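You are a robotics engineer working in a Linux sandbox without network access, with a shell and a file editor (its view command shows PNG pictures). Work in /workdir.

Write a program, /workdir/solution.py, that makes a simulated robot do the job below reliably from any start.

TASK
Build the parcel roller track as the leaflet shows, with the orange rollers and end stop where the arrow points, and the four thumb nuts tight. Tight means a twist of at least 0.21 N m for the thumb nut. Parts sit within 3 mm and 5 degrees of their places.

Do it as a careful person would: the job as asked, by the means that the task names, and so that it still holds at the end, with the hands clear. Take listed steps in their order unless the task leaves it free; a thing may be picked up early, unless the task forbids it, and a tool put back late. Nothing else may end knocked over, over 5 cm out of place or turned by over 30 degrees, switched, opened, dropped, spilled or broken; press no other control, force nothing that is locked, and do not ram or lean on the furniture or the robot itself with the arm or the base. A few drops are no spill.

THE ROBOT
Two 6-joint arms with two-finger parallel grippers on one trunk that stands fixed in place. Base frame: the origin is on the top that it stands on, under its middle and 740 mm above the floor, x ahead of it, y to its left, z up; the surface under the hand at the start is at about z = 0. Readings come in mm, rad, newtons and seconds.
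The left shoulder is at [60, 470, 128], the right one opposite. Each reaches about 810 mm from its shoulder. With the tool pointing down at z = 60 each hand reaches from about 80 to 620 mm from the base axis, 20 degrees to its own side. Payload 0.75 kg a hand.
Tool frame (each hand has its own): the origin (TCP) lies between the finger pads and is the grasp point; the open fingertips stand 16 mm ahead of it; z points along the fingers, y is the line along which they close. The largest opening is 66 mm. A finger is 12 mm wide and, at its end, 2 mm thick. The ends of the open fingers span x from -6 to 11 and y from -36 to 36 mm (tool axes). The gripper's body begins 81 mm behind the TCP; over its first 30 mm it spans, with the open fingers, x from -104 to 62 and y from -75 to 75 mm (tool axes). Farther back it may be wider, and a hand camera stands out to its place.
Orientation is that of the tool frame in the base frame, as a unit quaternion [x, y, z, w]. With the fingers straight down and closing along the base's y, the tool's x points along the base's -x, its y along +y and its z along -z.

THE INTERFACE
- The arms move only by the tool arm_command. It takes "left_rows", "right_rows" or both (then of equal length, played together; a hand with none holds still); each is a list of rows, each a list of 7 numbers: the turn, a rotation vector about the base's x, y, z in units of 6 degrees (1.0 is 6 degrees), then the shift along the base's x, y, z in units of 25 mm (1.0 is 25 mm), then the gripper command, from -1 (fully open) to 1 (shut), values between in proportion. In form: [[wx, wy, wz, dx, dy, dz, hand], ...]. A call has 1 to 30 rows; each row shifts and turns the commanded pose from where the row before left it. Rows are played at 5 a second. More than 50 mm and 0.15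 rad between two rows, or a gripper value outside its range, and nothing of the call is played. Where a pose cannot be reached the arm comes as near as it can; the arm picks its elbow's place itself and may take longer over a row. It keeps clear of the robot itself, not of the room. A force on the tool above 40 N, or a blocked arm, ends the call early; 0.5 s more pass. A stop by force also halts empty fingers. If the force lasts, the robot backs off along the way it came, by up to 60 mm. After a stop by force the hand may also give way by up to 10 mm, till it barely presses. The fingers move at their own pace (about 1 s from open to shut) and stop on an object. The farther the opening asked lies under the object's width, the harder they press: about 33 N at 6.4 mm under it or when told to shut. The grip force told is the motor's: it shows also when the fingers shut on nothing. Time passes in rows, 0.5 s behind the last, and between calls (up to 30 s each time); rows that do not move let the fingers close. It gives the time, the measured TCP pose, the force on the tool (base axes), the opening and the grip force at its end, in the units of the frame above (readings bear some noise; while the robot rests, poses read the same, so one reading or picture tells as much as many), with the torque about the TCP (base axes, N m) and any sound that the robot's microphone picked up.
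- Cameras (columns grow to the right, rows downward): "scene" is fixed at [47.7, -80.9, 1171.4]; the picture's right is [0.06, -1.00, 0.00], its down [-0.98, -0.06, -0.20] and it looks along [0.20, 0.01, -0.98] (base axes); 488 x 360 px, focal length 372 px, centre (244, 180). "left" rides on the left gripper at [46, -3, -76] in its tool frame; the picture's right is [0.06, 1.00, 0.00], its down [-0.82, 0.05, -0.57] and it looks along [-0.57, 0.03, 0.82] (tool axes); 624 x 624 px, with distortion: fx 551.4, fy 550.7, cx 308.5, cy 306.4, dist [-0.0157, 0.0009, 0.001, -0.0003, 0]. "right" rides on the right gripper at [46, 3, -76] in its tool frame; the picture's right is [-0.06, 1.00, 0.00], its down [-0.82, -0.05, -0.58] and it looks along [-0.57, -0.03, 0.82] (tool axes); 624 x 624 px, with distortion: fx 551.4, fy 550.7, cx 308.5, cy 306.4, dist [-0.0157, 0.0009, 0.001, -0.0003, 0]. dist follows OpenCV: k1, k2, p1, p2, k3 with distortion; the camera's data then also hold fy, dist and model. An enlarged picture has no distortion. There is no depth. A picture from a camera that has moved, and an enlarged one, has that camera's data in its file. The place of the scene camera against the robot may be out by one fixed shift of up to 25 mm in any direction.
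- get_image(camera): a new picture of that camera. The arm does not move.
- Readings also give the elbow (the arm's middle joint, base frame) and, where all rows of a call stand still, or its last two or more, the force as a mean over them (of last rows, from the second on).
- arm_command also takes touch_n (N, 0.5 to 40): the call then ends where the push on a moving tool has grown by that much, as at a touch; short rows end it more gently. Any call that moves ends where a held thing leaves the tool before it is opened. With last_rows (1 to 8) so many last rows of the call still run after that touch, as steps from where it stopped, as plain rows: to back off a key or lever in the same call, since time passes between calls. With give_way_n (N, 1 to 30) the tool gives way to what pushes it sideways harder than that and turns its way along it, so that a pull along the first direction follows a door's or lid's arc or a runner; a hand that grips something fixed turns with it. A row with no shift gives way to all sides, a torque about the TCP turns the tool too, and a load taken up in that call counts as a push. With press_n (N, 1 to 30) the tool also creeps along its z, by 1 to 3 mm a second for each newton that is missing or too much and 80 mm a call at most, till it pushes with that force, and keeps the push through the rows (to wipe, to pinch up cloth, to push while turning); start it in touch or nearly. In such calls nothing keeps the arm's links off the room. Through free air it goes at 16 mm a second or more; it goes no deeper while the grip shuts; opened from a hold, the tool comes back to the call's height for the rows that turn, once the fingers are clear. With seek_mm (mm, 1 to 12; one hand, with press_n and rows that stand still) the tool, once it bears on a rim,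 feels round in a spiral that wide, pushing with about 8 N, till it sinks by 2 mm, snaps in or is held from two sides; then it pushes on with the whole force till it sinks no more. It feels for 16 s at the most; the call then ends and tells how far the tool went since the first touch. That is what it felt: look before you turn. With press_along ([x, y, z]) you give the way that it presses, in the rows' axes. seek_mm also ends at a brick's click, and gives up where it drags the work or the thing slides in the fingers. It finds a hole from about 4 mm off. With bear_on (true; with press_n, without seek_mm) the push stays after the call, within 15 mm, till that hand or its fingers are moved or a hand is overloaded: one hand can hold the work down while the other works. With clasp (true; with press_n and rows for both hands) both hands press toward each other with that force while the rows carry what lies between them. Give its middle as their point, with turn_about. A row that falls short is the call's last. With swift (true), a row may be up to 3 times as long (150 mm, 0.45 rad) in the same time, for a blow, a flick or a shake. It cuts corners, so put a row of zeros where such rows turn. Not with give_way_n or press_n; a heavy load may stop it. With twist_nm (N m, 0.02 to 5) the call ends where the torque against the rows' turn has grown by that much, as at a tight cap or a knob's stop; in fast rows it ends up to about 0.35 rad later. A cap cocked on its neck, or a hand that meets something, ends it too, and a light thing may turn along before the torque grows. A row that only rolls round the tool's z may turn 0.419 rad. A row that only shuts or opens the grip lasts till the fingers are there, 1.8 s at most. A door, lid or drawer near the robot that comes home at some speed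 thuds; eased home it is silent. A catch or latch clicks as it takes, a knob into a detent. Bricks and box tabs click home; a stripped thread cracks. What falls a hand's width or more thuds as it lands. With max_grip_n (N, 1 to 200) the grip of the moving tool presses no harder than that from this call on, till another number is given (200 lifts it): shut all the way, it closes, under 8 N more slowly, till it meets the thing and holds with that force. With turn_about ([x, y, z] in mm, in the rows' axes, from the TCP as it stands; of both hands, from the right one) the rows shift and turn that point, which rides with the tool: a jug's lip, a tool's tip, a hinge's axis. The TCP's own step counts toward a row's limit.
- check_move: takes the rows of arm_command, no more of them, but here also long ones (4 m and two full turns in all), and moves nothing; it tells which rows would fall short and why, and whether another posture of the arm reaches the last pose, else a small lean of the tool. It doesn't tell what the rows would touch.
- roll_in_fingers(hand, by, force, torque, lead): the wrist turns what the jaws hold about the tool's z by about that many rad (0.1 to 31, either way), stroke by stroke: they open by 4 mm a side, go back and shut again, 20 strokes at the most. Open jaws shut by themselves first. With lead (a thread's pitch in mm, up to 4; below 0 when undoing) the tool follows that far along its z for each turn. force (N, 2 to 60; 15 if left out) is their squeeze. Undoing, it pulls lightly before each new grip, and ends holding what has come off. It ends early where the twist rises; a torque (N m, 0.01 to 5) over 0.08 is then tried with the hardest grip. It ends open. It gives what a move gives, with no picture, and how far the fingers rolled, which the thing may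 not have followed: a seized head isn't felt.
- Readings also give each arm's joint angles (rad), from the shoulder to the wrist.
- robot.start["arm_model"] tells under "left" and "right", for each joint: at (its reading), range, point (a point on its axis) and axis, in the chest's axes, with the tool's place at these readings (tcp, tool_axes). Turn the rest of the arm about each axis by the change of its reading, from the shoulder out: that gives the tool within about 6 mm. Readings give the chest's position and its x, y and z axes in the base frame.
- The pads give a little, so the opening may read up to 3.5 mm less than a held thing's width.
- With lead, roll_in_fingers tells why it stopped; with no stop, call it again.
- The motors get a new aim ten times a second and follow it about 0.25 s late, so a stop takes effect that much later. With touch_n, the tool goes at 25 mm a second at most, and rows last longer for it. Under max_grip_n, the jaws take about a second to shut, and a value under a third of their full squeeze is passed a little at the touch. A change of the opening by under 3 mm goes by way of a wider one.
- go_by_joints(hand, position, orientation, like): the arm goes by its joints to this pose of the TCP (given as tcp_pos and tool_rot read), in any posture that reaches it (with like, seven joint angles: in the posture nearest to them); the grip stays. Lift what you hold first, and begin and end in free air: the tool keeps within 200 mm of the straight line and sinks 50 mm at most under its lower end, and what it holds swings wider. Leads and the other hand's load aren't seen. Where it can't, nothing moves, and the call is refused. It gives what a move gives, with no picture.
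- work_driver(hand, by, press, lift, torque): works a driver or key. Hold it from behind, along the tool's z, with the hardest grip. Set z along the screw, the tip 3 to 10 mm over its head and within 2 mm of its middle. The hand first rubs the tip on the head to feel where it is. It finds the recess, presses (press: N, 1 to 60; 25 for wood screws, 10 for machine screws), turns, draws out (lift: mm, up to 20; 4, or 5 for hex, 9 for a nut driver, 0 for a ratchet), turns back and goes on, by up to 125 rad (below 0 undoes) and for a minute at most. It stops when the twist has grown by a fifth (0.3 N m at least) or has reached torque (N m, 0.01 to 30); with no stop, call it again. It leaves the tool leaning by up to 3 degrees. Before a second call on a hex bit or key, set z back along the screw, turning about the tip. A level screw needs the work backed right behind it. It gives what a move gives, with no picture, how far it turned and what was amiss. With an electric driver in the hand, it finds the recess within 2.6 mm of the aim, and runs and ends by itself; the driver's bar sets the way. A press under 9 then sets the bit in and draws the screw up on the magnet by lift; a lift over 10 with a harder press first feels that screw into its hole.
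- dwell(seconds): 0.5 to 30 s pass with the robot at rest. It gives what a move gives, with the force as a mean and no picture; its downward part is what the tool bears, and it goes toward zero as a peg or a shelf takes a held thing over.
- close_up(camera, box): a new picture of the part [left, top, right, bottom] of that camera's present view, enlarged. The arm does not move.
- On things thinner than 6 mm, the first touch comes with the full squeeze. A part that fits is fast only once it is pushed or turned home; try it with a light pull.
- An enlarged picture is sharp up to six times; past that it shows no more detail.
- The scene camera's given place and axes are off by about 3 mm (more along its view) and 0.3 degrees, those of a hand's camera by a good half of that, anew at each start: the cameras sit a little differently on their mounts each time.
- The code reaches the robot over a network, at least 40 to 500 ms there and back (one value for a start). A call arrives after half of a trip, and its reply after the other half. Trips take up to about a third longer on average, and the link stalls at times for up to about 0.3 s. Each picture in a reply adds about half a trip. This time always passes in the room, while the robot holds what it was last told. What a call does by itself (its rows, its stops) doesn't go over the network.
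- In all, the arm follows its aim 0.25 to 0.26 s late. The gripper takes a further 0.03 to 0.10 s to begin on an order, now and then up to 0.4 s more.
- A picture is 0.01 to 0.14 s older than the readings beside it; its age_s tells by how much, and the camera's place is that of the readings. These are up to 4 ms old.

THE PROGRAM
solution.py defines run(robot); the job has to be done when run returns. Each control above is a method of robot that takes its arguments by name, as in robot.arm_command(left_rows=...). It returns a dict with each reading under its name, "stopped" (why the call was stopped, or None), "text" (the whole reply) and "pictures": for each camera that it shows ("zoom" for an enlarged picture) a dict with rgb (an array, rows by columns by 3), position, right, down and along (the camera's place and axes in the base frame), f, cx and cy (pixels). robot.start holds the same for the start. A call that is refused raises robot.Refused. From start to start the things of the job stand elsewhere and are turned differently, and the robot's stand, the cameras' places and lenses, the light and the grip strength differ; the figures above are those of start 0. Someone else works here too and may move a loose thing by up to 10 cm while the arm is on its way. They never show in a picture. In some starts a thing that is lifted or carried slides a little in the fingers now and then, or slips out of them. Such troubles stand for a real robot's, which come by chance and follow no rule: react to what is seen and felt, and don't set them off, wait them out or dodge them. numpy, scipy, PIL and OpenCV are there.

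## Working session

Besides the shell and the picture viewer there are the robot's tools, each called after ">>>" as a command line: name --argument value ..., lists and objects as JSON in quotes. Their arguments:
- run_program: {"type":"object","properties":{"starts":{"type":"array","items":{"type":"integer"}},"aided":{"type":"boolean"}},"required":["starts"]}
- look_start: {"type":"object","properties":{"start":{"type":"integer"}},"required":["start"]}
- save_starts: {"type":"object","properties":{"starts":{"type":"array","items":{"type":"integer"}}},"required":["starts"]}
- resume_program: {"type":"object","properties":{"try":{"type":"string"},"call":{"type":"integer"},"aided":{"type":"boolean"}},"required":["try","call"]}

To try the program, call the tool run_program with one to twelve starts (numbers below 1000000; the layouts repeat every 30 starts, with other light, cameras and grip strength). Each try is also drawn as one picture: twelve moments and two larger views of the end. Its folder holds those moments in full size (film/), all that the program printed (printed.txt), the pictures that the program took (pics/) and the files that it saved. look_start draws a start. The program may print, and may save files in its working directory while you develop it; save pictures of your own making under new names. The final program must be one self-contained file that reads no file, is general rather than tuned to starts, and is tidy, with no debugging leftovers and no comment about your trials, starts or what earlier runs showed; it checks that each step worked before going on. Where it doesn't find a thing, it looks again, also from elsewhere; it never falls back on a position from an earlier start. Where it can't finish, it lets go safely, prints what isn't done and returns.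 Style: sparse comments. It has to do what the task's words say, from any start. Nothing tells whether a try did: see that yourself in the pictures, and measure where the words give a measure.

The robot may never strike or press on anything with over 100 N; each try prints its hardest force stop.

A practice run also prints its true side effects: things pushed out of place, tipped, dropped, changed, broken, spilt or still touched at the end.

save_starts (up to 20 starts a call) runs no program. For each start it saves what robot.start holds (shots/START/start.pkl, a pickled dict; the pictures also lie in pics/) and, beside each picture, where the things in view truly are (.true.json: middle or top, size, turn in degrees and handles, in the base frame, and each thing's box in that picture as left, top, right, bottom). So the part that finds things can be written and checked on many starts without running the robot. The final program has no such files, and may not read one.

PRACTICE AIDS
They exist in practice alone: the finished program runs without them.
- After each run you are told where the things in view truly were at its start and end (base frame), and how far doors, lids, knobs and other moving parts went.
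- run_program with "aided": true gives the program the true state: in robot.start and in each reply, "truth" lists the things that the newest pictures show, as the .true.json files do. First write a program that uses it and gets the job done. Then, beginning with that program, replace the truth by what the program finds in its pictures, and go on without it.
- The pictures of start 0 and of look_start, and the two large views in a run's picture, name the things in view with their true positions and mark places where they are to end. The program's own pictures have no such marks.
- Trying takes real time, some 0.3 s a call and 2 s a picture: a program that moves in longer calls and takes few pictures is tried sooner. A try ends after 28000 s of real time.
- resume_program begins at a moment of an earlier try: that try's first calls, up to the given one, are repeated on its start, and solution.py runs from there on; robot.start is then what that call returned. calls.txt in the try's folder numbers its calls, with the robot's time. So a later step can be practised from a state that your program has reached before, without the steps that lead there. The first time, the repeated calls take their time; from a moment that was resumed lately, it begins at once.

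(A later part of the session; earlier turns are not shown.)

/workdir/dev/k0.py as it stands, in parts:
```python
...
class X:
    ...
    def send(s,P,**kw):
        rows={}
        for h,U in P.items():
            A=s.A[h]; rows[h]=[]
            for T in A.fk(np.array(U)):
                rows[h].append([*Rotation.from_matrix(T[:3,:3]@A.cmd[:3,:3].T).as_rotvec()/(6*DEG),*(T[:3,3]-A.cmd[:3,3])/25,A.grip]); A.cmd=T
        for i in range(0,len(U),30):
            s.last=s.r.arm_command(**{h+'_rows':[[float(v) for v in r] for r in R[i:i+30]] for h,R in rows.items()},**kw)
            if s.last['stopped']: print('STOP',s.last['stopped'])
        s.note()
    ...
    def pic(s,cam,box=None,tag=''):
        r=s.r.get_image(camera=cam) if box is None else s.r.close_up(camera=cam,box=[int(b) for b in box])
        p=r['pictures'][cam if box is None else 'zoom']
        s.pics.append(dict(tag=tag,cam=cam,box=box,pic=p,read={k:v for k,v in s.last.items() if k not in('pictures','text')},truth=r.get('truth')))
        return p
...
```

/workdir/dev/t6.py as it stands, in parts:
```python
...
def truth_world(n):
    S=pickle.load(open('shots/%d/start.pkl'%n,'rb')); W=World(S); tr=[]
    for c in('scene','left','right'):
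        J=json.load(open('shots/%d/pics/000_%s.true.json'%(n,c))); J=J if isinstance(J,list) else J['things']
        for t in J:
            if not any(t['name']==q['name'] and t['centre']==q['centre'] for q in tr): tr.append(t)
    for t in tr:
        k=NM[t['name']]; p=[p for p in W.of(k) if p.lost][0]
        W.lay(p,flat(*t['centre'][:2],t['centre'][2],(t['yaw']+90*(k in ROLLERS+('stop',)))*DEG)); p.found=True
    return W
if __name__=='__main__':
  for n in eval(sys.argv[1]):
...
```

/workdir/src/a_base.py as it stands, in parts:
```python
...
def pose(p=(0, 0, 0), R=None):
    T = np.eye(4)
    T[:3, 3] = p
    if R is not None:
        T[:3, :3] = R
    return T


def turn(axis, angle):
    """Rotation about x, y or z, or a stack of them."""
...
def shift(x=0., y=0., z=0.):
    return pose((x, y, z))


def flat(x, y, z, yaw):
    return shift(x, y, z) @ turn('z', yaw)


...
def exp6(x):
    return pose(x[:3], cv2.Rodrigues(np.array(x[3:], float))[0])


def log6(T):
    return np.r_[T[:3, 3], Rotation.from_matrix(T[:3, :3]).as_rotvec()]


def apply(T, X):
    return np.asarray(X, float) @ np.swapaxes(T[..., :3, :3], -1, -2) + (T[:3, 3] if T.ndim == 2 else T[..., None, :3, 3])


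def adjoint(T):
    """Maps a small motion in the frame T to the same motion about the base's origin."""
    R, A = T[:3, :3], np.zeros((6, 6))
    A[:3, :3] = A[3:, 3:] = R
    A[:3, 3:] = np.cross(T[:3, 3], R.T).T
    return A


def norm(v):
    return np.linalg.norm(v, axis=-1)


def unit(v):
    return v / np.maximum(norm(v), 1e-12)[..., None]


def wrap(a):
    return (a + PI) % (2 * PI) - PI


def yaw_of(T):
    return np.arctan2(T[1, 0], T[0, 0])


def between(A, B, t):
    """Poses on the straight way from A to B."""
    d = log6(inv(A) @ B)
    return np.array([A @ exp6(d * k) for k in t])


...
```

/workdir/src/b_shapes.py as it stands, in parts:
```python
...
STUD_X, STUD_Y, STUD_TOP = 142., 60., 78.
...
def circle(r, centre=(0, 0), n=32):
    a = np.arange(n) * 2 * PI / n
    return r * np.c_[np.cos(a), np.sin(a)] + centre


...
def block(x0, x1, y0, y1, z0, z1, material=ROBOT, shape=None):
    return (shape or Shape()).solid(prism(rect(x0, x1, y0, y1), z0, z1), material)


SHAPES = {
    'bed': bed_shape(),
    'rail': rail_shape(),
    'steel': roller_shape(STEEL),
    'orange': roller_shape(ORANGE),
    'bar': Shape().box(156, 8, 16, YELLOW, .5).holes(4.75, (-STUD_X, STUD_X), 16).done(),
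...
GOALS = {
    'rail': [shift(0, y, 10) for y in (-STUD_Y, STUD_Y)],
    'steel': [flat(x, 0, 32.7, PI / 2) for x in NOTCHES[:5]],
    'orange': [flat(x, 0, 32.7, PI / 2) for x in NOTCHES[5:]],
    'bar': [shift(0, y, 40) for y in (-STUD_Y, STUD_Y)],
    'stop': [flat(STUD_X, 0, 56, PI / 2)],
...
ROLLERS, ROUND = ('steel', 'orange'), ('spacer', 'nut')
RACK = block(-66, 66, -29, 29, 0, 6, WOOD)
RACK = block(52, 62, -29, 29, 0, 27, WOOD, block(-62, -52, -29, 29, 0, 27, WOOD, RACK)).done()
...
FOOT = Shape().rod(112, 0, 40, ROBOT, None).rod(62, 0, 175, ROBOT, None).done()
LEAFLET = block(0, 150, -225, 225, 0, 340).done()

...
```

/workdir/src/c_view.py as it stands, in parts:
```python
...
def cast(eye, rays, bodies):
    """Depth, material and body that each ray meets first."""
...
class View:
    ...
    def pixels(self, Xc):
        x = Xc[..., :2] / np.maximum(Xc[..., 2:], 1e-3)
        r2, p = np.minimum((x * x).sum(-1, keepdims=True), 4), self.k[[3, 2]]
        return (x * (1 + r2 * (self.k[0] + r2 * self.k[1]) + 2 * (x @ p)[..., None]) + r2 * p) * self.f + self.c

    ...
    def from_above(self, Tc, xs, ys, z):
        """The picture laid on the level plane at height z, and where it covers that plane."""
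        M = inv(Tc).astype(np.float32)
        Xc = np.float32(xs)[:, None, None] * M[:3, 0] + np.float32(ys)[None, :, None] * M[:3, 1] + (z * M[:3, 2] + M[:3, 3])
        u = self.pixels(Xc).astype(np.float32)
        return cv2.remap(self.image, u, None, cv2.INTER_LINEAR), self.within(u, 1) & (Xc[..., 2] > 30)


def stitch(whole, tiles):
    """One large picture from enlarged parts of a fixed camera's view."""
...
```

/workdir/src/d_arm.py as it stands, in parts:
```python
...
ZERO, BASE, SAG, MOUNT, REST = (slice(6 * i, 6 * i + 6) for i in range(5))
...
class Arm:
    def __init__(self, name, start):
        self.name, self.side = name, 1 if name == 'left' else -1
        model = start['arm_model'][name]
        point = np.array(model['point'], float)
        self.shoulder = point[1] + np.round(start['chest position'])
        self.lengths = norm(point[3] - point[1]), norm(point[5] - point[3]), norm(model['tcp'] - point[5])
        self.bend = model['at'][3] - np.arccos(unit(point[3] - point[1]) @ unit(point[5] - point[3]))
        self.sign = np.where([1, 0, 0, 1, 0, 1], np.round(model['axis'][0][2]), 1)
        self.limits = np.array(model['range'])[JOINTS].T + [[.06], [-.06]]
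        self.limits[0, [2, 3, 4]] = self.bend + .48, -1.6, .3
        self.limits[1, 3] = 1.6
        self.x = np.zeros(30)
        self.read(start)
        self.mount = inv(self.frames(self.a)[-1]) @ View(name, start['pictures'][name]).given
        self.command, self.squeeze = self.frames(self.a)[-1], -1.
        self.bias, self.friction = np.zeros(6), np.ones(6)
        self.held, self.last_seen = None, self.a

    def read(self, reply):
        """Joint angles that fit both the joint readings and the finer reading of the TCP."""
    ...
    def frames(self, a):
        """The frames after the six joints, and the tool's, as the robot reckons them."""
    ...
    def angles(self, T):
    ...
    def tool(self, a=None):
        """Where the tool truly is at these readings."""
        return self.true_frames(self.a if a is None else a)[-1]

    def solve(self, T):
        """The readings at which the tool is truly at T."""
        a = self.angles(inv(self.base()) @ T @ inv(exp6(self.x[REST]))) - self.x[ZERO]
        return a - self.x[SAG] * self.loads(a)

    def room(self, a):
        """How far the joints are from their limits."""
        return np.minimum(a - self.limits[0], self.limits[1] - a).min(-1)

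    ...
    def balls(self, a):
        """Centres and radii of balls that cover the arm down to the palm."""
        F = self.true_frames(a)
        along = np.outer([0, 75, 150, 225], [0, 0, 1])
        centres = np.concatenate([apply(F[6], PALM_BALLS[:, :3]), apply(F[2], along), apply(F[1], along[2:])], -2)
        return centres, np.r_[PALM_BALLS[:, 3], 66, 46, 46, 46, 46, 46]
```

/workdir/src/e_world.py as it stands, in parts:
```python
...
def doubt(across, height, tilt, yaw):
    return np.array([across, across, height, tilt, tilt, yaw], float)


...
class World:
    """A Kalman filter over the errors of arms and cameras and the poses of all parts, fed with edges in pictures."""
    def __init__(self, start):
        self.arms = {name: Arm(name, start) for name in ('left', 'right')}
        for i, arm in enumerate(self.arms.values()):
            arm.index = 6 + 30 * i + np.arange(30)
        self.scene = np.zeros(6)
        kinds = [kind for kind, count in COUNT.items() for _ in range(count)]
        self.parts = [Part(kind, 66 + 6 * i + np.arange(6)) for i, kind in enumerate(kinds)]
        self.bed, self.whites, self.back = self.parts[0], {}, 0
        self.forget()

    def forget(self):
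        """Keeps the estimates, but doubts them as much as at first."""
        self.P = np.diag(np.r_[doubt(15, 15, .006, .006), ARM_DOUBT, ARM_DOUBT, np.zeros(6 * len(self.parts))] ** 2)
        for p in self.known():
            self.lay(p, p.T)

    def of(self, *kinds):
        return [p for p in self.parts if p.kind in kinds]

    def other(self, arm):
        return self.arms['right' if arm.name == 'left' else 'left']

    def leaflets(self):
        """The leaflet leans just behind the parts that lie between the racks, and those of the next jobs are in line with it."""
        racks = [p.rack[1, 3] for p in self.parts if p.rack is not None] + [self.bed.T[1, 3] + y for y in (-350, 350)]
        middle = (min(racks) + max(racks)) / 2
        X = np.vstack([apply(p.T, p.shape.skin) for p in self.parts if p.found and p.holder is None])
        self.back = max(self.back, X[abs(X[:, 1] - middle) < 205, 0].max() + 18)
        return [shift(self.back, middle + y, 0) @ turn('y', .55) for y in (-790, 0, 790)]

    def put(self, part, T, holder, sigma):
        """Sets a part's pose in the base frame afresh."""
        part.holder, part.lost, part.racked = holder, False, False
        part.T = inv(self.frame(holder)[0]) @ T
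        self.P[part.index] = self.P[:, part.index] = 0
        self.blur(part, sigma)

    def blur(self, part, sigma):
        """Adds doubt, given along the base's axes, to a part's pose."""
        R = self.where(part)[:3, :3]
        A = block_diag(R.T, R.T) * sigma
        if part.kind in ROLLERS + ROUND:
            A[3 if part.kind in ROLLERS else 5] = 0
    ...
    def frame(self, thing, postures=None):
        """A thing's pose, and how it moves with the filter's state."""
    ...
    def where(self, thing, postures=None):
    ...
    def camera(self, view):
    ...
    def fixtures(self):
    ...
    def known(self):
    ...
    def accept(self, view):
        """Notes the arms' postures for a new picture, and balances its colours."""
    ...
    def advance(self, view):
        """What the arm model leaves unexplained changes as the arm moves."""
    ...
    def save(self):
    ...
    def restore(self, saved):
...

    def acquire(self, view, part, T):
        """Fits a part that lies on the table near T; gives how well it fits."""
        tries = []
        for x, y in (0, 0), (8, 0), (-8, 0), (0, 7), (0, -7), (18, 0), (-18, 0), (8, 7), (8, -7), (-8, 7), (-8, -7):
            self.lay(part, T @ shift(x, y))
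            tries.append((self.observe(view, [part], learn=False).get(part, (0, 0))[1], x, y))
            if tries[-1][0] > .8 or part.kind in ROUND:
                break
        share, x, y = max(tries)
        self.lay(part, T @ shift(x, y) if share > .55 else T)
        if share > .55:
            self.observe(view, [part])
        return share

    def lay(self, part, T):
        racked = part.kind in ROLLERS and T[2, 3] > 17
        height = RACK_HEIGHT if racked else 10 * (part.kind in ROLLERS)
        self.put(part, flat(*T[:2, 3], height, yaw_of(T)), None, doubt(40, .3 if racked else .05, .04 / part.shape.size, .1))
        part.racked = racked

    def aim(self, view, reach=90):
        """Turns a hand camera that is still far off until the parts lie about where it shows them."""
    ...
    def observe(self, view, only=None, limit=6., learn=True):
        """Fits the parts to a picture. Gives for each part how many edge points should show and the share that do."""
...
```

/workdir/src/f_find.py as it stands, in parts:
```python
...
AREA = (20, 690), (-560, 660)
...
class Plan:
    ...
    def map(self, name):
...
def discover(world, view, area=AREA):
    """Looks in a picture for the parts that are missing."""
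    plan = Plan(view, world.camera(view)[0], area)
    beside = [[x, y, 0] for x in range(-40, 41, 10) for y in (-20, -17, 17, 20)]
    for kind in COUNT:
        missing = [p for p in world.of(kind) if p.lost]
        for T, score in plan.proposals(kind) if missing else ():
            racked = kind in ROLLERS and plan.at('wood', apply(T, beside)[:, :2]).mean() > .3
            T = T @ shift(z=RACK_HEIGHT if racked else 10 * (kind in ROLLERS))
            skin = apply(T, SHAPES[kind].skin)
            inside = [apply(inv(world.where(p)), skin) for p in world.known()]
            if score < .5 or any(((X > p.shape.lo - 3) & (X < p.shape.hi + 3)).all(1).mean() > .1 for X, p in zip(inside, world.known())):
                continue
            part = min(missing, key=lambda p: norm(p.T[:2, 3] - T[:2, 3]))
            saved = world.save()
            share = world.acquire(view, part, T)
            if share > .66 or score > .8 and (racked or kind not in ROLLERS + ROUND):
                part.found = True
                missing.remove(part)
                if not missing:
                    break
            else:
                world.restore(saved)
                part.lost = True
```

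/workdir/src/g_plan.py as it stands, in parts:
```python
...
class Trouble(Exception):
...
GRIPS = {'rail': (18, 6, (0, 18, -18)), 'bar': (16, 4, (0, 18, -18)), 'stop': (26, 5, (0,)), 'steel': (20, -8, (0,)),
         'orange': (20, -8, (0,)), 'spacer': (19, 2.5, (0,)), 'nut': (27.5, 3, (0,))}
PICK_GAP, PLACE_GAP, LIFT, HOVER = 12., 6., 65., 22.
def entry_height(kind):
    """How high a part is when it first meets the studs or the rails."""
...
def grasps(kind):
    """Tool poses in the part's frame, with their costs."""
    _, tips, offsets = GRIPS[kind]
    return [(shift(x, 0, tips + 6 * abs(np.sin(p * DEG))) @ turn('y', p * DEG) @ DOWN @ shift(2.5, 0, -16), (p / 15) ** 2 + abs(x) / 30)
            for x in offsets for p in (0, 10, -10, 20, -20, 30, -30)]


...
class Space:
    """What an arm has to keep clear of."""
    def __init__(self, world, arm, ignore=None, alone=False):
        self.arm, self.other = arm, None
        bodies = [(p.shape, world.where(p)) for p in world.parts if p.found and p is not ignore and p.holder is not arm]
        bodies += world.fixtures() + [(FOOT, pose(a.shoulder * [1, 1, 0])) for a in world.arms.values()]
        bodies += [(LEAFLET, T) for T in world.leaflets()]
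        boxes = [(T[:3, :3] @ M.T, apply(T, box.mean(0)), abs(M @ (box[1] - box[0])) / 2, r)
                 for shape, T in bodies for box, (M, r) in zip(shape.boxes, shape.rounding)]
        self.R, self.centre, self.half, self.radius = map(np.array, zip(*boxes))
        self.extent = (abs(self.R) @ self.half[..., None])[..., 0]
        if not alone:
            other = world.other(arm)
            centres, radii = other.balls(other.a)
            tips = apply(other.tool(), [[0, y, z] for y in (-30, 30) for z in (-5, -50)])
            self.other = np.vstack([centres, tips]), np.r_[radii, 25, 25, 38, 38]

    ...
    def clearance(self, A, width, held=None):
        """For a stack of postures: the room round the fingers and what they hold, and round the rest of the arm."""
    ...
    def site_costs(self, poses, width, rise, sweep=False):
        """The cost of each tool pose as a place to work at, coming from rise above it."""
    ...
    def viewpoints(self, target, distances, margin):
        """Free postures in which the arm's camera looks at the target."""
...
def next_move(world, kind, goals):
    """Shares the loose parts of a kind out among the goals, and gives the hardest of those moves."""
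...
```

View /workdir/view/a.png

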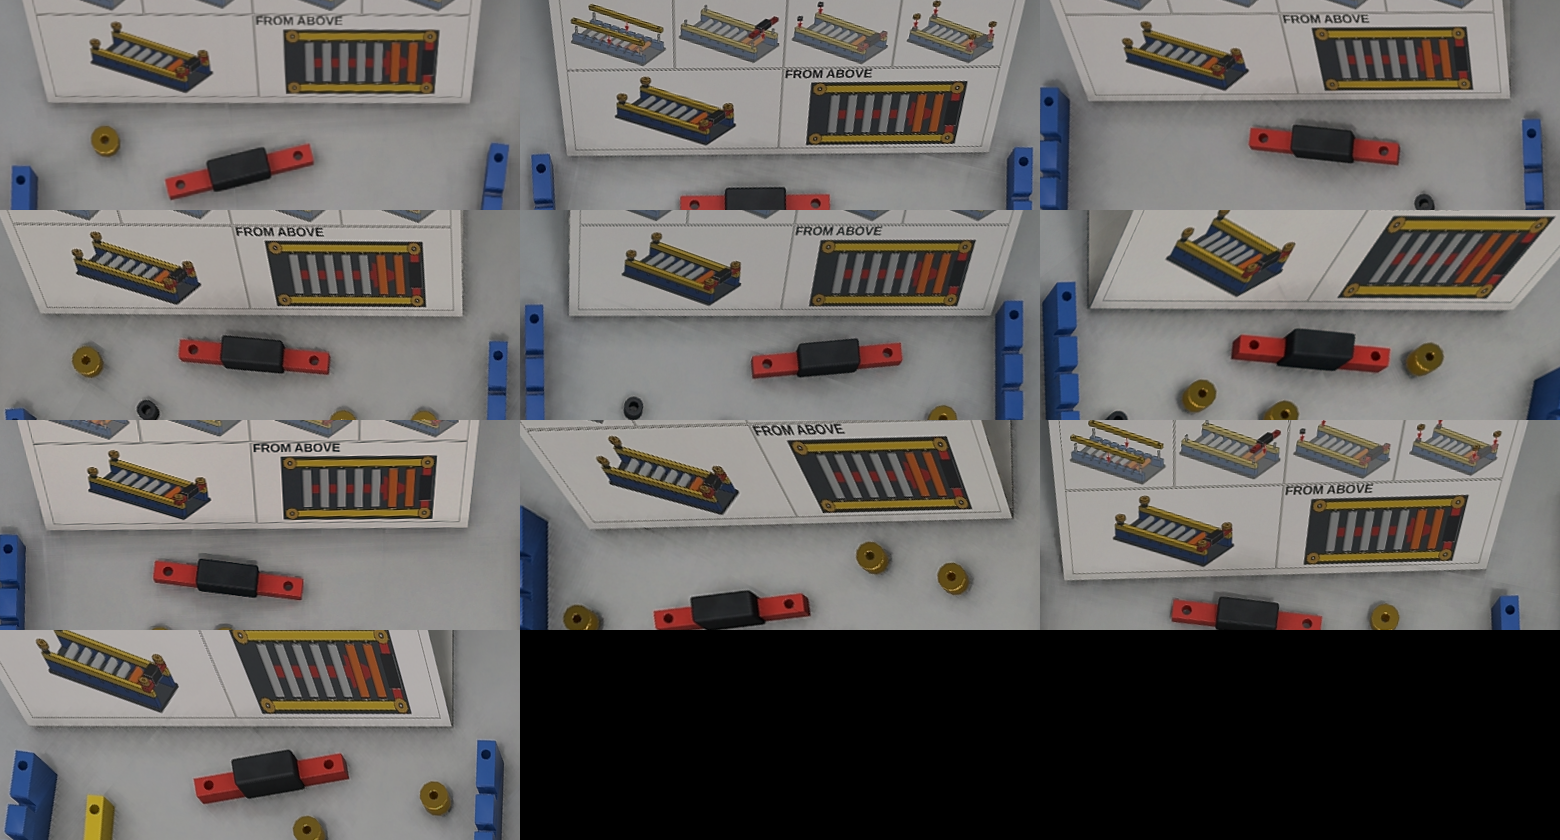

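```bash
cd /workdir; python3 - <<'E'
s=open('src/e_world.py').read()
old=s[s.index("    def leaflets(self):"):s.index("    def put(self, part")]
s=s.replace(old,"")
s=s.replace("self.bed, self.whites, self.back = self.parts[0], {}, 0","self.bed, self.whites, self.leaflets = self.parts[0], {}, []")
s=s.replace('''    def other(self, arm):''','''    def refit(self, views):
        """Fits the same pictures anew, now that the errors are known well enough for the filter to be linear."""
        self.forget()
        prior = np.diag(self.P).copy()
        x = np.concatenate([self.scene] + [np.r_[a.x[:REST.start], np.zeros(6)] for a in self.arms.values()])
        for view in views:
            self.advance(view)
            self.observe(view, limit=3)
        self.nudge(self.P[:, :len(x)] @ (-x / np.maximum(prior[:len(x)], 1e-12)))

    def other(self, arm):''')
old=s[s.index("    def acquire(self"):s.index("    def lay(self")]
s=s.replace(old,'''    def acquire(self, view, part, place, nudges):
        """Fits a part from several first guesses, made by place(nudge); gives how well the best one fits."""
        tries = []
        for i, nudge in enumerate(nudges):
            place(nudge)
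            tries.append((self.observe(view, [part], learn=False).get(part, (0, 0))[1], -i))
            if tries[-1][0] > .8:
                break
        share, i = max(tries)
        place(nudges[-i if share > .55 else 0])
        if share > .55:
            self.observe(view, [part])
        return share

    def acquire_lying(self, view, part, T):
        steps = (0, 0), (8, 0), (-8, 0), (0, 7), (0, -7), (18, 0), (-18, 0), (8, 7), (8, -7), (-8, 7), (-8, -7)
        T = flat(*T[:3, 3], yaw_of(T))
        return self.acquire(view, part, lambda d: self.lay(part, T @ shift(*d)), steps[:1 if part.kind in ROUND else None])

    def acquire_held(self, view, part):
        arm, T = part.holder, part.T
        steps = [shift(x, 0, z) @ turn('y', p) for z in (0, 5) for x in (0, 7, -7) for p in (0, .06, -.06, .14, -.14, .24, -.24)]
        return self.acquire(view, part, lambda D: self.put(part, arm.tool() @ D @ T, arm, doubt(3, 3, .04, .04)), steps)

''')
open('src/e_world.py','w').write(s)
s=open('src/f_find.py').read()
s=s.replace("world.acquire(view, part, T)","world.acquire_lying(view, part, T)")
s+='''

def find_leaflets(world, view):
    """The leaflet's foot is the first long line behind the bed. Those of the jobs next door stand in line with it."""
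    racks = [T[1, 3] for shape, T in world.fixtures() if shape is RACK] + [world.bed.T[1, 3] + y for y in (-350, 350)]
    middle = (min(racks) + max(racks)) / 2
    xs = np.arange(apply(world.bed.T, world.bed.shape.skin)[:, 0].max() + 35, AREA[0][1])
    level = cv2.GaussianBlur(view.from_above(world.camera(view)[0], xs, middle + np.arange(-190., 190), 0)[0].mean(2), (0, 0), .6)
    line = np.median(abs(level[2:] - level[:-2]), 1)
    X = np.vstack([apply(p.T, p.shape.skin) for p in world.known()])
    line[xs[1:-1] < X[abs(X[:, 1] - middle) < 190, 0].max()] = 0
    world.leaflets = [shift(xs[np.argmax(line > .5 * line.max())] - 2, middle + y) @ turn('y', .58) for y in (-790, 0, 790)]
'''
open('src/f_find.py','w').write(s)
s=open('src/g_plan.py').read()
s=s.replace("world.leaflets()]","world.leaflets]")
s=s.replace("for p in (0, 10, -10, 20, -20, 30, -30)]","for p in (0, 10, -10, 20, -20, 30, -30, 40, -40)]")
open('src/g_plan.py','w').write(s)
s=open('src/b_shapes.py').read()
s=s.replace("block(0, 150, -225, 225, 0, 340)","block(0, 150, -216, 216, 0, 320)")
open('src/b_shapes.py','w').write(s)
s=open('src/d_arm.py').read()
s=s.replace('''        self.command, self.squeeze = self.frames(self.a)[-1], -1.
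        self.bias, self.friction = np.zeros(6), np.ones(6)
        self.held, self.last_seen = None, self.a
''','''        self.squeeze, self.held, self.last_seen = -1., None, self.a
        self.resume()

    def resume(self):
        """Counts further commands from where the arm is now."""
        self.command, self.bias, self.friction = self.frames(self.a)[-1], np.zeros(6), np.zeros(6)
''')
s=s.replace('''    def room(self, a):''','''    def aside(self, swing, radius, height):
        """A posture with the hand high up, swung out to the arm's own side."""
        return self.angles(pose(self.shoulder * [1, 1, 0]) @ turn('z', self.side * swing) @ shift(radius, 0, height) @ DOWN)

    def room(self, a):''')
open('src/d_arm.py','w').write(s)
E
cat > src/h_rig.py <<'E'


# ---------------------------------------------------------------- moving and looking

# How far each joint trails its command through friction, at the least.
FRICTION = np.array([.002, .007, .003, .0022, .0022, .002])


def pace(amount):
    """Shares of a way that takes this many rows at full speed, with a gentle start and end."""
    n = 1
    while np.minimum(np.minimum(np.arange(n) + 1, n - np.arange(n)) / 2.5, 1).sum() < amount:
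        n += 1
    speed = np.minimum(np.minimum(np.arange(n) + 1, n - np.arange(n)), 2.5)
    return speed.cumsum() / speed.sum()


def rows_needed(poses, speed):
    steps = np.array([log6(inv(a) @ b) for a, b in zip(poses, poses[1:])])
    return len(steps) * max(norm(steps[:, :3]).max() / speed, norm(steps[:, 3:]).max() / .115)


class Rig:
    def __init__(self, robot):
        self.robot, self.world = robot, World(robot.start)
        self.arms = list(self.world.arms.values())
        self.lenses = {name: View(name, picture) for name, picture in robot.start['pictures'].items()}

    def call(self, control, **arguments):
        reply = getattr(self.robot, control)(**arguments)
        for arm in self.arms:
            arm.read(reply)
        return reply

    def send(self, arm, rows, **options):
        for i in range(0, len(rows), 30):
            reply = self.call('arm_command', **{arm.name + '_rows': [[*map(float, r), arm.squeeze] for r in rows[i:i + 30]]}, **options)
            if reply['stopped']:
                arm.resume()
                raise Trouble('the %s arm stopped: %s' % (arm.name, reply['stopped']))
        return reply

    def play(self, arm, path, gain=.7, **options):
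        """Leads the arm through postures, allowing for its joints' friction and learning their sag."""
        rows, last = [], arm.a
        for a in path:
            arm.friction = np.clip(arm.friction + (a - last) / .0004, -1, 1)
            T = arm.frames(a + arm.bias + FRICTION * arm.friction)[-1]
            rows.append(np.r_[log6(T @ inv(arm.command))[3:] / (6 * DEG), (T - arm.command)[:3, 3] / 25])
            last, arm.command = a, T
        self.send(arm, rows, **options)
        arm.bias = arm.bias + gain * np.clip(last - arm.a, -.03, .03)

    def swing(self, arm, goal):
        t = pace(rows_needed(arm.frames(np.linspace(arm.a, goal, 16))[-1], 38))
        self.play(arm, arm.a + t[:, None] * (goal - arm.a))

    def travel(self, arm, goal):
        try:
            route = Space(self.world, arm).route(goal)
        except Trouble:
            self.make_way(self.world.other(arm))
            route = Space(self.world, arm).route(goal)
        for a in route:
            if abs(a - arm.a).max() > .02:
                self.swing(arm, a)

    def make_way(self, arm):
        for a in Space(self.world, arm).route(arm.aside(.15, 250, 240)):
            self.swing(arm, a)

    def glide(self, arm, T, speed=12., **options):
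        """Takes the tool straight to the true pose T."""
        now = arm.tool()
        path = arm.solve(between(now, T, pace(rows_needed([now, T], speed))))
        path = arm.a + wrap(path - arm.a)
        if arm.room(path).min() < min(-.05, arm.room(arm.a)):
            raise Trouble('the %s arm cannot reach' % arm.name)
        self.play(arm, path, **options)

    def miss(self, arm, T, points):
        """How far points of the tool are from where T has them; height counts for less."""
        return norm((apply(arm.tool(), points) - apply(T, points)) * [1, 1, .35]).max()

    def settle(self, arm, T, points, tolerance, tries=8):
        for _ in range(tries):
            self.glide(arm, T)
            if self.miss(arm, T, points) < tolerance:
                break

    def rise(self, arm, height):
        self.glide(arm, shift(z=height) @ arm.tool(), 15)

    def grip(self, arm, width):
        arm.squeeze = float(np.clip(1 - width / 33, -1, 1))
        self.send(arm, np.zeros((1, 6)))

    def shoot(self, camera, box=None):
        if box is None:
            return View(camera, self.robot.get_image(camera=camera)['pictures'][camera])
        return View(camera, self.robot.close_up(camera=camera, box=[int(v) for v in box])['pictures']['zoom'])

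    def eye(self, arm, a=None):
        return arm.tool(a) @ arm.mount @ exp6(arm.x[MOUNT])

    def frame_round(self, arm, X):
        """The box of the arm's camera that holds these points, or None if that is about all of it."""
        lens = self.lenses[arm.name]
        u = lens.pixels(apply(inv(self.eye(arm)), X))
        side = max(np.ptp(u, axis=0).max(), lens.size[0] / 4)
        corner = np.clip((u.min(0) + u.max(0) - side) / 2, 0, lens.size - side)
        return np.r_[corner, corner + side] if side < .8 * lens.size.min() else None

    def overview(self):
        """The scene camera's view of the table, enlarged piece by piece."""
        lens = self.lenses['scene']
        u = np.clip(lens.pixels(apply(inv(lens.given), [[x, y, 0] for x in (50, 650) for y in (-500, 620)])), 0, lens.size)
        size = -(-lens.size // 3)
        lo, hi = u.min(0), u.max(0)
        xs, ys = (np.linspace(lo[i], hi[i] - size[i], int((hi[i] - lo[i]) / (size[i] - 3)) + 1).astype(int) for i in (0, 1))
        tiles = [self.robot.close_up(camera='scene', box=[int(v) for v in (x, y, x + size[0], y + size[1])])['pictures']['zoom']
                 for x in xs for y in ys]
        return self.world.accept(stitch(self.robot.get_image(camera='scene')['pictures']['scene'], tiles))

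    def look(self, arm):
        return self.world.accept(self.shoot(arm.name))

    def look_together(self, arm, points):
        """Pictures from the arm's own camera and from the other one's."""
        watcher, before = self.world.other(arm), arm.a
        second, own = self.shoot(watcher.name, self.frame_round(watcher, points)), self.look(arm)
        arm.a = (before + arm.a) / 2
        self.world.accept(second)
        arm.a = own.postures[arm.name]
        return own, second

    def post_watcher(self, arm, part):
        """Brings the other arm's camera to where it sees the held part across the holding arm's line of sight."""
        world, watcher = self.world, self.world.other(arm)
        X = apply(world.where(part), part.shape.skin[::len(part.shape.skin) // 25 + 1])
        target, space = X.mean(0), Space(world, watcher)
        A = space.viewpoints(target, (320, 420, 520) if part.shape.size > 100 else (280, 360, 460), 45)
        if min(space.clearance(watcher.a, watcher.width)) > 25 and unit(target - self.eye(watcher)[:3, 3]) @ self.eye(watcher)[:3, 2] > .96:
            A = np.vstack([A, watcher.a])
        if not len(A):
            return
        eyes = self.eye(watcher, A)[:, :3, 3]
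        cost = 3 * (unit(target - eyes) @ unit(target - self.eye(arm)[:3, 3])) ** 2 + norm(target - eyes) / 300
        cost += .25 * abs(A - watcher.a).max(1) + .6 * (A != watcher.a).any(1)
        bodies = [(part.shape, world.where(part))] + arm.bodies()
        best = np.argsort(cost)[:60]
        hidden = np.array([(cast(eyes[k], unit(X - eyes[k]), bodies)[2] > 0).mean() for k in best])
        for k in best[np.argsort(cost[best] + 4 * hidden)][:4]:
            try:
                route = space.route(A[k])
            except Trouble:
                continue
            for a in route:
                if abs(a - watcher.a).max() > .02:
                    self.swing(watcher, a)
            return
E
cat > src/i_job.py <<'E'


# ---------------------------------------------------------------- the job

def mean_share(result):
    return sum(n * s for n, s in result.values()) / (sum(n for n, _ in result.values()) + 30)


def key_points(kind):
    """The points of a part that have to meet the studs or the notches."""
    x = {'rail': STUD_X, 'bar': STUD_X, 'stop': STUD_Y, 'steel': STUD_Y, 'orange': STUD_Y}.get(kind, 0)
    return np.array([[-x, 0, 0], [x, 0, 0], [0, 0, 15]], float)


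class Job(Rig):
    def __init__(self, robot):
        super().__init__(robot)
        self.move = None

    # ------------------------------------------------------------ finding

    def park(self):
        for arm in self.arms:
            if self.world.bed.found:
                self.travel(arm, arm.aside(PI / 2, 230, 270))
            else:
                self.swing(arm, arm.aside(PI / 2, 230, 270))

    def review(self, view, limit=6.):
        """Fits the parts to a picture, and looks in it for those that are missing or not where they were."""
        world = self.world
        result = world.observe(view, limit=limit)
        for part, (n, share) in result.items():
            if part.holder is None and n >= 25 and share < .55:
                saved = world.save()
                better = world.acquire_lying(view, part, part.T)
                if better > max(.65, share + .15):
                    result[part] = n, better
                else:
                    world.restore(saved)
                    part.lost = share < .2
        if any(p.lost for p in world.parts):
            discover(world, view)
        return result

    def survey(self):
        """Finds the parts, and learns from them where the arms and cameras truly are."""
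        world = self.world
        self.park()
        for _ in range(3):
            overview = self.overview()
            discover(world, overview)
            if world.bed.found:
                break
        else:
            raise Trouble('the track bed is not to be seen')
        find_leaflets(world, overview)
        views = []
        for arm in self.arms:
            own = np.array([p.T[:3, 3] for p in world.known() if (p.T - world.bed.T)[1, 3] * arm.side > 0] or [world.bed.T[:3, 3]])
            middle = world.bed.T[:3, 3] * [1, 1, 0]
            targets = [middle, middle, middle + [0, 70 * arm.side, 0], own.mean(0), own[(own[:, 1] * arm.side).argmax()] - [0, 60 * arm.side, 0],
                       middle + [120, 100 * arm.side, 0], middle]
            count = 0
            for target in targets * 2:
                view = self.calibrate(arm, target, count)
                views += [view] * bool(view)
                count += bool(view)
                if count == len(targets):
                    break
            else:
                raise Trouble('the %s camera does not show the parts' % arm.name)
            self.make_way(arm)
        world.refit(views + [overview])
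        find_leaflets(world, overview)

    def calibrate(self, arm, target, count):
        """Looks at the target from where that tells most about the arm."""
        world, space = self.world, Space(self.world, arm)
        A = space.viewpoints(target, (420,) if count == 0 else (280, 350), 70 if count < 2 else 40)
        A = A[np.random.default_rng(len(A)).permutation(len(A))[:120]]
        if not len(A):
            return None
        gains = []
        for a in A:
            T, G = world.frame(arm, {arm.name: a})
            D = inv(adjoint(T)) @ (G - world.frame(world.bed)[1]) / doubt(.5, .5, .002, .002)[:, None]
            gains.append(np.linalg.slogdet(np.eye(6) + D @ world.P @ D.T)[1] * (count > 0) - .3 * abs(a - arm.a).max()
                         - 8 * (1 + T[2, 2]) * (count == 0))
        self.travel(arm, A[np.argmax(gains)])
        view, saved = self.look(arm), world.save()
        if count == 0:
            world.aim(view)
        if mean_share(world.observe(view, limit=12, learn=count < 3)) < .5:
            world.restore(saved)
            return None
        if count >= 3:
            self.review(view)
        return view

    def look_at(self, target, distances, arm=None):
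        """Takes a picture of a spot with a hand camera, from a new side."""
        arm = arm or min(self.arms, key=lambda a: norm(a.shoulder[:2] - target[:2]))
        self.grip(arm, 66)
        A = Space(self.world, arm, alone=True).viewpoints(target, distances, 30)
        A = A[abs(A - arm.a).max(1) > .3]
        if len(A):
            goal = A[np.argmin(4 * self.eye(arm, A)[:, 2, 2] + .4 * abs(A - arm.a).max(1))]
            self.clear_for(arm, goal[None])
            self.travel(arm, goal)
        view = self.look(arm)
        return view, self.review(view)

    def search(self, kind):
        """Looks for missing parts of a kind: where they were last, then from above, then all over the table."""
        def missing():
            return [p for p in self.world.of(kind) if p.lost]

        for part in missing():
            for distances in ((330, 380), (400, 460)) * part.found:
                if part.lost:
                    self.look_at(part.T[:3, 3] * [1, 1, 0], distances)
        if missing():
            self.park()
            discover(self.world, self.overview())
        for x, y in [(x, y) for y in (0, -200, 200, -380, 400, 550) for x in (160, 350, 520)]:
            if missing():
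                self.look_at(np.array([x, y, 0.]), (330, 400))
        if missing():
            raise Trouble('a %s is not to be found' % kind)

    # ------------------------------------------------------------ carrying

    def clear_for(self, arm, A):
        """Moves the other arm away if it is near any of these postures."""
        other = self.world.other(arm)
        centres, radii = arm.balls(A)
        centres = np.concatenate([centres, apply(arm.tool(A), [[0, 0, -30]])], 1)
        there, sizes = Space(self.world, arm).other
        reach = 170 * any(p.shape.size > 100 for p in [self.move.part] if self.move) if self.move else 60
        if (norm(centres[:, :, None] - there) - np.r_[radii, max(reach, 80)][:, None] - sizes).min() < 45:
            self.make_way(other)

    def pick(self, move):
        world, arm, part = self.world, move.arm, move.part
        width = GRIPS[part.kind][0]
        planned = world.where(part) @ move.spin @ move.grasp
        above = arm.solve(shift(z=LIFT) @ planned)
        self.clear_for(arm, above[None])
        arm.squeeze = -1.
        self.travel(arm, above)
        self.glide(arm, shift(z=LIFT - 8) @ planned)
        world.blur(part, doubt(1, 0, 0, .5 / part.shape.size))
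        n, share = self.review(self.look(arm)).get(part, (0, 0))
        T = world.where(part) @ move.spin @ move.grasp
        if share < .5 or part.lost:
            part.lost |= norm((T - planned)[:3, 3]) < 5
            raise Trouble('the %s is not where it was' % part.kind)
        if not np.isfinite(Space(world, arm, part, alone=True).site_costs(T[None], width + PICK_GAP - 2, 40)[0]) or norm((T - planned)[:3, 3]) > 25:
            raise Trouble('the %s has to be taken another way' % part.kind)
        self.grip(arm, width + PICK_GAP)
        points = np.array([[-30., 0, 16], [30, 0, 16]])
        self.settle(arm, shift(z=part.shape.hi[2] - GRIPS[part.kind][1] + 8) @ T, points, 1.5)
        self.glide(arm, shift(z=6) @ T, 6)
        self.settle(arm, T, points, .7, 4)
        self.grip(arm, 0)
        if not width - 4.5 < arm.width < width + 2:
            part.lost = True
            raise Trouble('the fingers missed the %s' % part.kind)
        world.put(part, world.where(part) @ move.spin, arm, doubt(1, 1, .02, .02))
        arm.held = part
        self.rise(arm, LIFT)
        self.follow([self.look(arm)], part)

    def follow(self, views, part, slack=1.):
        """Fits pictures of a held part, which may have slid in the fingers."""
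        world = self.world
        world.blur(part, slack * doubt(1, 1, .015, .008))
        shares = []
        for view in views:
            world.advance(view)
            n, share = world.observe(view).get(part, (0, 0))
            if view is views[0] and share < .55:
                saved = world.save()
                if world.acquire_held(view, part) > max(.55, share):
                    n, share = world.observe(view, [part], learn=False)[part]
                else:
                    world.restore(saved)
            shares.append(share)
        if max(shares) < .45:
            raise Trouble('the %s is not to be seen in the fingers' % part.kind)

    def seat(self, move):
        """Where the part belongs on the bed; a roller goes by the rails as they lie."""
        if move.part.kind not in ROLLERS:
            return move.end
        x = move.goal[0, 3]
        a, b = sorted((apply(p.T, [x * np.sign(p.T[0, 0]), 0, 0]) for p in self.world.of('rail')), key=lambda X: X[1])
        return flat(*(a + b)[:2] / 2, 0, np.arctan2(a[0] - b[0], b[1] - a[1])) @ shift(-x) @ move.end

    def insert(self, move):
        """Lowers the held part onto the studs or into the notches."""
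        world, arm, part = self.world, move.arm, move.part
        entry, bottom = entry_height(part.kind), move.end[2, 3]

        def target(z):
            return world.where(world.bed) @ shift(z=z - bottom) @ self.seat(move) @ inv(part.T)

        def points():
            return apply(part.T, key_points(part.kind))

        def look(slack):
            X = apply(world.where(part), np.vstack([key_points(part.kind) + d for d in 45 * np.r_[np.eye(3), -np.eye(3)]]))
            self.follow(self.look_together(arm, X), part, slack)

        above = arm.solve(target(entry + HOVER))
        self.clear_for(arm, np.array([above, arm.solve(target(bottom))]))
        self.travel(arm, above)
        self.glide(arm, target(entry + HOVER - 6))
        self.post_watcher(arm, part)
        for _ in range(4):
            world.blur(world.bed, doubt(.7, 0, 0, .003))
            self.settle(arm, target(entry + 9), points(), 1.5)
            for _ in range(4):
                look(1.)
                if self.miss(arm, target(world.where(part)[2, 3]), points()) < 2.5:
                    break
                self.settle(arm, target(entry + 8), points(), 1.)
            self.settle(arm, target(entry + 5), points(), .8, 3)
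            self.settle(arm, target(entry + 2), points(), .45)
            if part.kind == 'nut':
                return self.screw(move)
            for z in entry - 2, entry - 7:
                self.glide(arm, target(z), 4, gain=.5)
            world.blur(world.bed, doubt(.7, 0, 0, .003))
            look(1.5)
            heights = apply(world.where(part), key_points(part.kind)[:2])[:, 2]
            if heights.max() < entry - 3.5 and np.ptp(heights) < 4.5:
                break
            self.rise(arm, entry + 12 - heights.min())
        else:
            raise Trouble('the %s does not go in' % part.kind)
        z = heights.mean()
        for z in np.linspace(z, bottom + 3, int((z - bottom) / 11) + 2)[1:]:
            self.glide(arm, target(z), 5, gain=.5)
        for _ in range(3):
            self.glide(arm, target(bottom + .3), 4, gain=.5)
            if world.where(part)[2, 3] < bottom + 1.2:
                break

    def release(self, arm, holder, T):
        part = arm.held
        self.grip(arm, GRIPS[part.kind][0] + PLACE_GAP)
        self.world.put(part, T, holder, doubt(1, .5, .5 / part.shape.size, 1 / part.shape.size))
        arm.held = None

    def place(self, move):
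        world, arm, part = self.world, move.arm, move.part
        self.insert(move)
        seat = self.seat(move)
        self.release(arm, world.bed, world.where(world.bed) @ seat)
        part.goal = move.goal
        self.rise(arm, max(entry_height(part.kind) + HOVER - 5 - seat[2, 3], 30))
        self.grip(arm, 66)
        world.blur(world.bed, doubt(1, 0, 0, .005))
        result = self.review(self.look(arm))
        self.confirm(part, result)

    def confirm(self, part, result):
        off = norm(apply(part.T, key_points(part.kind)) - apply(self.move.end, key_points(part.kind))).max()
        if result.get(part, (0, 0))[1] < .45 or off > 2.8:
            print('doubt', part.kind, result.get(part), off)

    def set_down(self, move):
        """Lays the held part on the table."""
        world, arm, part = self.world, move.arm, move.part
        above = arm.solve(shift(z=LIFT) @ move.end @ inv(part.T))
        self.clear_for(arm, above[None])
        self.travel(arm, above)
        self.glide(arm, shift(z=30) @ move.end @ inv(part.T))
        self.follow([self.look(arm)], part)
        T = move.end @ inv(part.T)
        for z in 12, 4:
            self.glide(arm, shift(z=z) @ T, 6)
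        self.settle(arm, shift(z=-.3) @ T, np.zeros((1, 3)), .6, 3)
        self.release(arm, None, move.end)
        world.lay(part, move.end)
        self.rise(arm, LIFT - 8)
        self.grip(arm, 66)
        self.review(self.look(arm))

    def screw(self, move):
        raise SystemExit

    def recover(self):
        """After a mishap: notes what the hands still hold, and lifts them clear."""
        for arm in self.arms:
            part = arm.held
            if part and arm.width < GRIPS[part.kind][0] - 6:
                self.world.lay(part, self.world.where(part) * [[1], [1], [0], [1]])
                part.lost, arm.held = True, None
            if not arm.held and arm.squeeze > .9:
                self.grip(arm, min(arm.width + PICK_GAP, 66) if arm.width > 5 else 20)
            z = arm.tool()[2, 3]
            if z < 110:
                self.rise(arm, min(60, 125 - z))

    def step(self, kind, goals):
        world = self.world
        if not any(arm.held for arm in self.arms):
            self.move = None
            self.search(kind)
            self.move = next_move(world, kind, goals)
            self.pick(self.move)
        if self.move.goal is None:
            self.set_down(self.move)
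        else:
            self.place(self.move)

    def open_goals(self, kind):
        return [g for g in GOALS[kind] if not any(p.goal is g for p in self.world.of(kind))]

    def build(self):
        for kind in GOALS:
            troubles = 0
            while self.open_goals(kind):
                try:
                    self.step(kind, self.open_goals(kind))
                except Trouble as trouble:
                    print('Trying again:', trouble)
                    troubles += 1
                    if troubles > 6:
                        raise
                    self.recover()
E
cat > dev/hook.py <<'E'


# ---- development wrapper
import pickle, sys, time, traceback
np.set_printoptions(precision=2, suppress=True, linewidth=220)
class Proxy:
    def __init__(s, robot, n=0): s.r, s.n, s.start, s.t = robot, n, robot.start, 0; s.Refused = robot.Refused
    def __getattr__(s, name):
        f = getattr(s.r, name)
        def g(**kw):
            r = f(**kw); s.n += 1; s.t = r.get('time', s.t); s.last = r
            if r.get('stopped') or name not in ('arm_command', 'get_image', 'close_up'): print('   [%d] %s stopped=%s | %s' % (s.n, name, r.get('stopped'), r['text'][:400].replace('\n', ' ; ') if name != 'arm_command' else ''))
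            return r
        return g
def _draw(v):
    im = np.ascontiguousarray(v.rgb[:, :, ::-1]).copy()
    if hasattr(v, 'fit'):
        S, U, r, fit = v.fit
        for u, a, b in zip(U, r, fit): cv2.circle(im, tuple(np.round(u * 16).astype(int)), 12, (0, 0, 255) if b == 0 else (0, 255, 0) if abs(a) < 1.2 else (255, 0, 255), -1, cv2.LINE_AA, 4)
    return im
JOB = None; LOG = []
def _wrap(cls, name, after=None, before=None):
    f = getattr(cls, name)
    def g(s, *a, **k):
        if before: before(s, *a, **k)
        r = f(s, *a, **k)
        if after: after(s, r, *a, **k)
        return r
    setattr(cls, name, g)
def _obs(s, r, view, only=None, limit=6., learn=True):
    if only is None and learn and JOB is not None:
        n = getattr(view, 'n', 0); cv2.imwrite('v%04d_%s.jpg' % (n, view.camera[0]), _draw(view))
        part = JOB.move.part if JOB.move else None
        txt = ''
        if part in r:
            txt = '%s %d:%.2f' % (part.kind, *r[part])
            if isinstance(part.holder, Arm):
                D = inv(adjoint(s.where(part))) @ (s.frame(part)[1] - s.frame(s.bed)[1]); C = D @ s.P @ D.T
                txt += ' slid%s sd%s' % (log6(JOB.move.grasp @ part.T) * [1, 1, 1, 57.3, 57.3, 57.3], np.sqrt(np.diag(C)) * [1, 1, 1, 57.3, 57.3, 57.3])
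            elif part.holder is s.bed: txt += ' off%s' % (log6(inv(JOB.move.end) @ part.T) * [1, 1, 1, 57.3, 57.3, 57.3])
        print('   v%d %s sh%.2f bed(%.1f %.1f %.2f) %s low:%s' % (n, view.camera[0], mean_share(r), *s.bed.T[:2, 3], yaw_of(s.bed.T) / DEG, txt, ' '.join('%s%.2f' % (p.kind[:3], q) for p, (m, q) in r.items() if q < .5 and m > 20)))
def _shot(s, v, *a): v.n = s.robot.n
def _glide(s, r, arm, T, speed=0, **k):
    e = log6(inv(T) @ arm.tool()); R = T[:3, :3]
    if VERBOSE: print('      g%d z%.1f e%s r%s f%s' % (s.robot.n, T[2, 3], R @ e[:3], R @ e[3:] * 57.3, arm.force.round(0)))
def _play(s, r, arm, path, gain=.7, **k): LOG.append((s.robot.n, s.robot.t, arm.name, path[-1], arm.a, arm.angles(arm.command), arm.friction, arm.force))
def _keep(s, tag):
    robot = s.robot; s.robot = None
    try: pickle.dump((s, robot.n), open('state_%04d_%s.pkl' % (robot.n, tag), 'wb'))
    except Exception as e: print('no state', e)
    s.robot = robot
def _step(s, kind, goals): _keep(s, kind); print('== %s call %d t %.0f lost %s' % (kind, s.robot.n, s.robot.t, [p.kind for p in s.world.parts if p.lost]))
def _pick(s, m): print('  pick %s %s at %s cost %.1f tilt %.0f -> %s' % (m.part.kind, m.arm.name, m.part.T[:2, 3].round(), m.cost, np.arccos(-(m.end @ m.grasp)[2, 2]) / DEG, m.end[:3, 3].round() if m.goal is not None else ('relay', m.end[:2, 3])))
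_wrap(World, 'observe', _obs); _wrap(Rig, 'shoot', _shot); _wrap(Rig, 'overview', _shot); _wrap(Rig, 'glide', _glide); _wrap(Rig, 'play', _play)
_wrap(Job, 'step', before=_step); _wrap(Job, 'pick', before=_pick); _wrap(Job, 'screw', before=lambda s, m: _keep(s, 'screw'))
import types
_m = sys.modules.get(__name__)
if _m is None or getattr(_m, 'Job', None) is not Job:
    _m = types.ModuleType('sol'); sys.modules['sol'] = _m
    for _k, _v in list(globals().items()):
        if isinstance(_v, type) and _v.__module__ == __name__: _v.__module__ = 'sol'; setattr(_m, _k, _v)
def load(path):
    class U(pickle.Unpickler):
        def find_class(s, mod, name): return globals()[name] if name in ('Job', 'World', 'Arm', 'Part', 'Shape', 'View', 'Move') else super().find_class(mod, name)
    job, n = U(open(path, 'rb')).load()
    for p in job.world.parts:
        p.shape = SHAPES[p.kind]
        if p.goal is not None: p.goal = min(GOALS[p.kind], key=lambda g: abs(g - p.goal).sum())
    if job.move and job.move.goal is not None: job.move.goal = min(GOALS[job.move.part.kind], key=lambda g: abs(g - job.move.goal).sum())
    return job, n
def run(robot):
    global JOB
    t0 = time.process_time()
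    try:
        if RESUME:
            JOB, n = load(RESUME); JOB.robot = Proxy(robot, n)
            EXPERIMENT(JOB)
        else:
            JOB = Job(Proxy(robot)); JOB.survey(); JOB.build()
    except BaseException:
        print(traceback.format_exc()[-1200:])
    print('END call', JOB.robot.n, 't', JOB.robot.t, 'cpu', time.process_time() - t0); _keep(JOB, 'end'); pickle.dump(LOG, open('moves.pkl', 'wb'))
E
cat > dev/mk.sh <<'E'
#!/bin/bash
# usage: mk.sh [extra python file]
cd /workdir; cat src/*.py > solution.py
printf '\nVERBOSE = True\nRESUME = None\nEXPERIMENT = lambda job: job.build()\n' >> solution.py
cat dev/hook.py >> solution.py
[ -n "$1" ] && cat "$1" >> solution.py
python3 -c "import ast;ast.parse(open('/workdir/solution.py').read())"
E
chmod +x dev/mk.sh; dev/mk.sh
python3 - <<'E'
s=open('/workdir/dev/t6.py').read()
s=s.replace("    return W\n","""    W.fixtures(); r=min(W.of('steel','orange'),key=lambda p:p.lost); mid=r.T[1,3]-390*np.sign(r.T[1,3]); x=min(p.T[0,3] for p in W.of('steel','orange') if not p.lost)
    foot=487 if any(abs(p.T[0,3]-v)<3 for p in W.of('steel','orange') if not p.lost for v in (207,)) or min(p.T[0,3] for p in W.of('orange') if not p.lost or True) in range(260,270) else 537
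    W.leaflets=[shift(foot,mid+y)@turn('y',.58) for y in(-790,0,790)]; W.back=foot
    return W
""")
open('/workdir/dev/t6.py','w').write(s)
E
python3 dev/t6.py "[3,5,16,17,18]" > /tmp/o1 2>&1 & python3 dev/t6.py "[9,20,22,24,26]" > /tmp/o2 2>&1; wait; sort -n /tmp/o1 /tmp/o2
```

```text
3 19s bed 224,5 back 537 RELAY-sto(350,-5)11
5 20s bed 288,44 back 537 
9 31s bed 300,14 back 537 RELAY-nut(125,25)10
16 18s bed 153,37 back 537 
17 18s bed 205,1 back 537 RELAY-sto(365,-35)9
18 37s bed 270,43 back 537 spar:10/30° RELAY-spa(140,25)6
20 17s bed 287,64 back 537 RELAY-sto(110,55)10
22 19s bed 184,13 back 537 RELAY-sto(320,40)7
24 23s bed 188,32 back 537 RELAY-sto(320,-35)8
26 22s bed 264,43 back 487 RELAY-sto(110,55)9 spar:10/30°
```

>>> run_program --starts '[0]' --aided true

```text
start 0: the program ran to its end; ended at 9 s after 9 calls; force stops 0; side effects: none; picture: runs/010_start0/film.png
truly, at the start (base frame, mm): track bed middle [218.0, 5.0, 39.0], turned 80.0 degrees; notched rail middle [306.0, 244.0, 15.0], turned 179.0 degrees; guide bar middle [355.0, 298.0, 8.0], turned 4.0 degrees; spacer middle [356.0, 67.0, 6.0], turned -172.0 degrees; notched rail middle [329.0, -208.0, 15.0], turned -7.0 degrees; guide bar middle [381.0, -270.0, 8.0], turned 0.0 degrees; spacer middle [486.0, -307.0, 6.0], turned -76.0 degrees; end stop middle [464.0, 29.0, 12.0], turned 14.0 degrees; steel roller middle [257.0, 400.0, 24.0], turned 0.0 degrees; steel roller middle [257.0, -380.0, 24.0], turned 0.0 degrees; steel roller middle [369.0, 400.0, 24.0], turned 0.0 degrees; steel roller middle [371.0, -380.0, 24.0], turned 0.0 degrees; steel roller middle [425.0, 400.0, 24.0], turned 0.0 degrees; brake roller middle [315.0, 400.0, 24.0], turned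 0.0 degrees; brake roller middle [313.0, -380.0, 24.0], turned 0.0 degrees; thumb nut middle [493.0, 162.0, 8.0], turned -48.0 degrees
truly, at the end (base frame, mm): track bed middle [218.0, 5.0, 39.0], turned 80.0 degrees; notched rail middle [306.0, 244.0, 15.0], turned 179.0 degrees; guide bar middle [355.0, 298.0, 8.0], turned 4.0 degrees; spacer middle [356.0, 67.0, 6.0], turned -172.0 degrees; notched rail middle [329.0, -208.0, 15.0], turned -7.0 degrees; guide bar middle [381.0, -270.0, 8.0], turned 0.0 degrees; spacer middle [486.0, -307.0, 6.0], turned -76.0 degrees; end stop middle [464.0, 29.0, 12.0], turned 14.0 degrees; steel roller middle [257.0, 400.0, 24.0], turned 0.0 degrees; steel roller middle [257.0, -380.0, 24.0], turned 0.0 degrees; steel roller middle [369.0, 400.0, 24.0], turned 0.0 degrees; steel roller middle [371.0, -380.0, 24.0], turned 0.0 degrees; steel roller middle [425.0, 400.0, 24.0], turned 0.0 degrees; brake roller middle [315.0, 400.0, 24.0], turned 0.0 degrees; brake roller middle [313.0, -380.0, 24.0], turned 0.0 degrees; thumb nut middle [493.0, 162.0, 8.0], turned -48.0 degrees
Traceback (most recent call last):
  File "solution.py", line 1776, in run
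    JOB = Job(Proxy(robot)); JOB.survey(); JOB.build()
                             ~~~~~~~~~~^^
  File "solution.py", line 1431, in survey
    raise Trouble('the %s camera does not show the parts' % arm.name)
<run_path>.Trouble: the left camera does not show the parts

END call 9 t 8.4 cpu 7.700414956
no state Can't pickle <class '<run_path>.Job'>: import of module '<run_path>' failed
```

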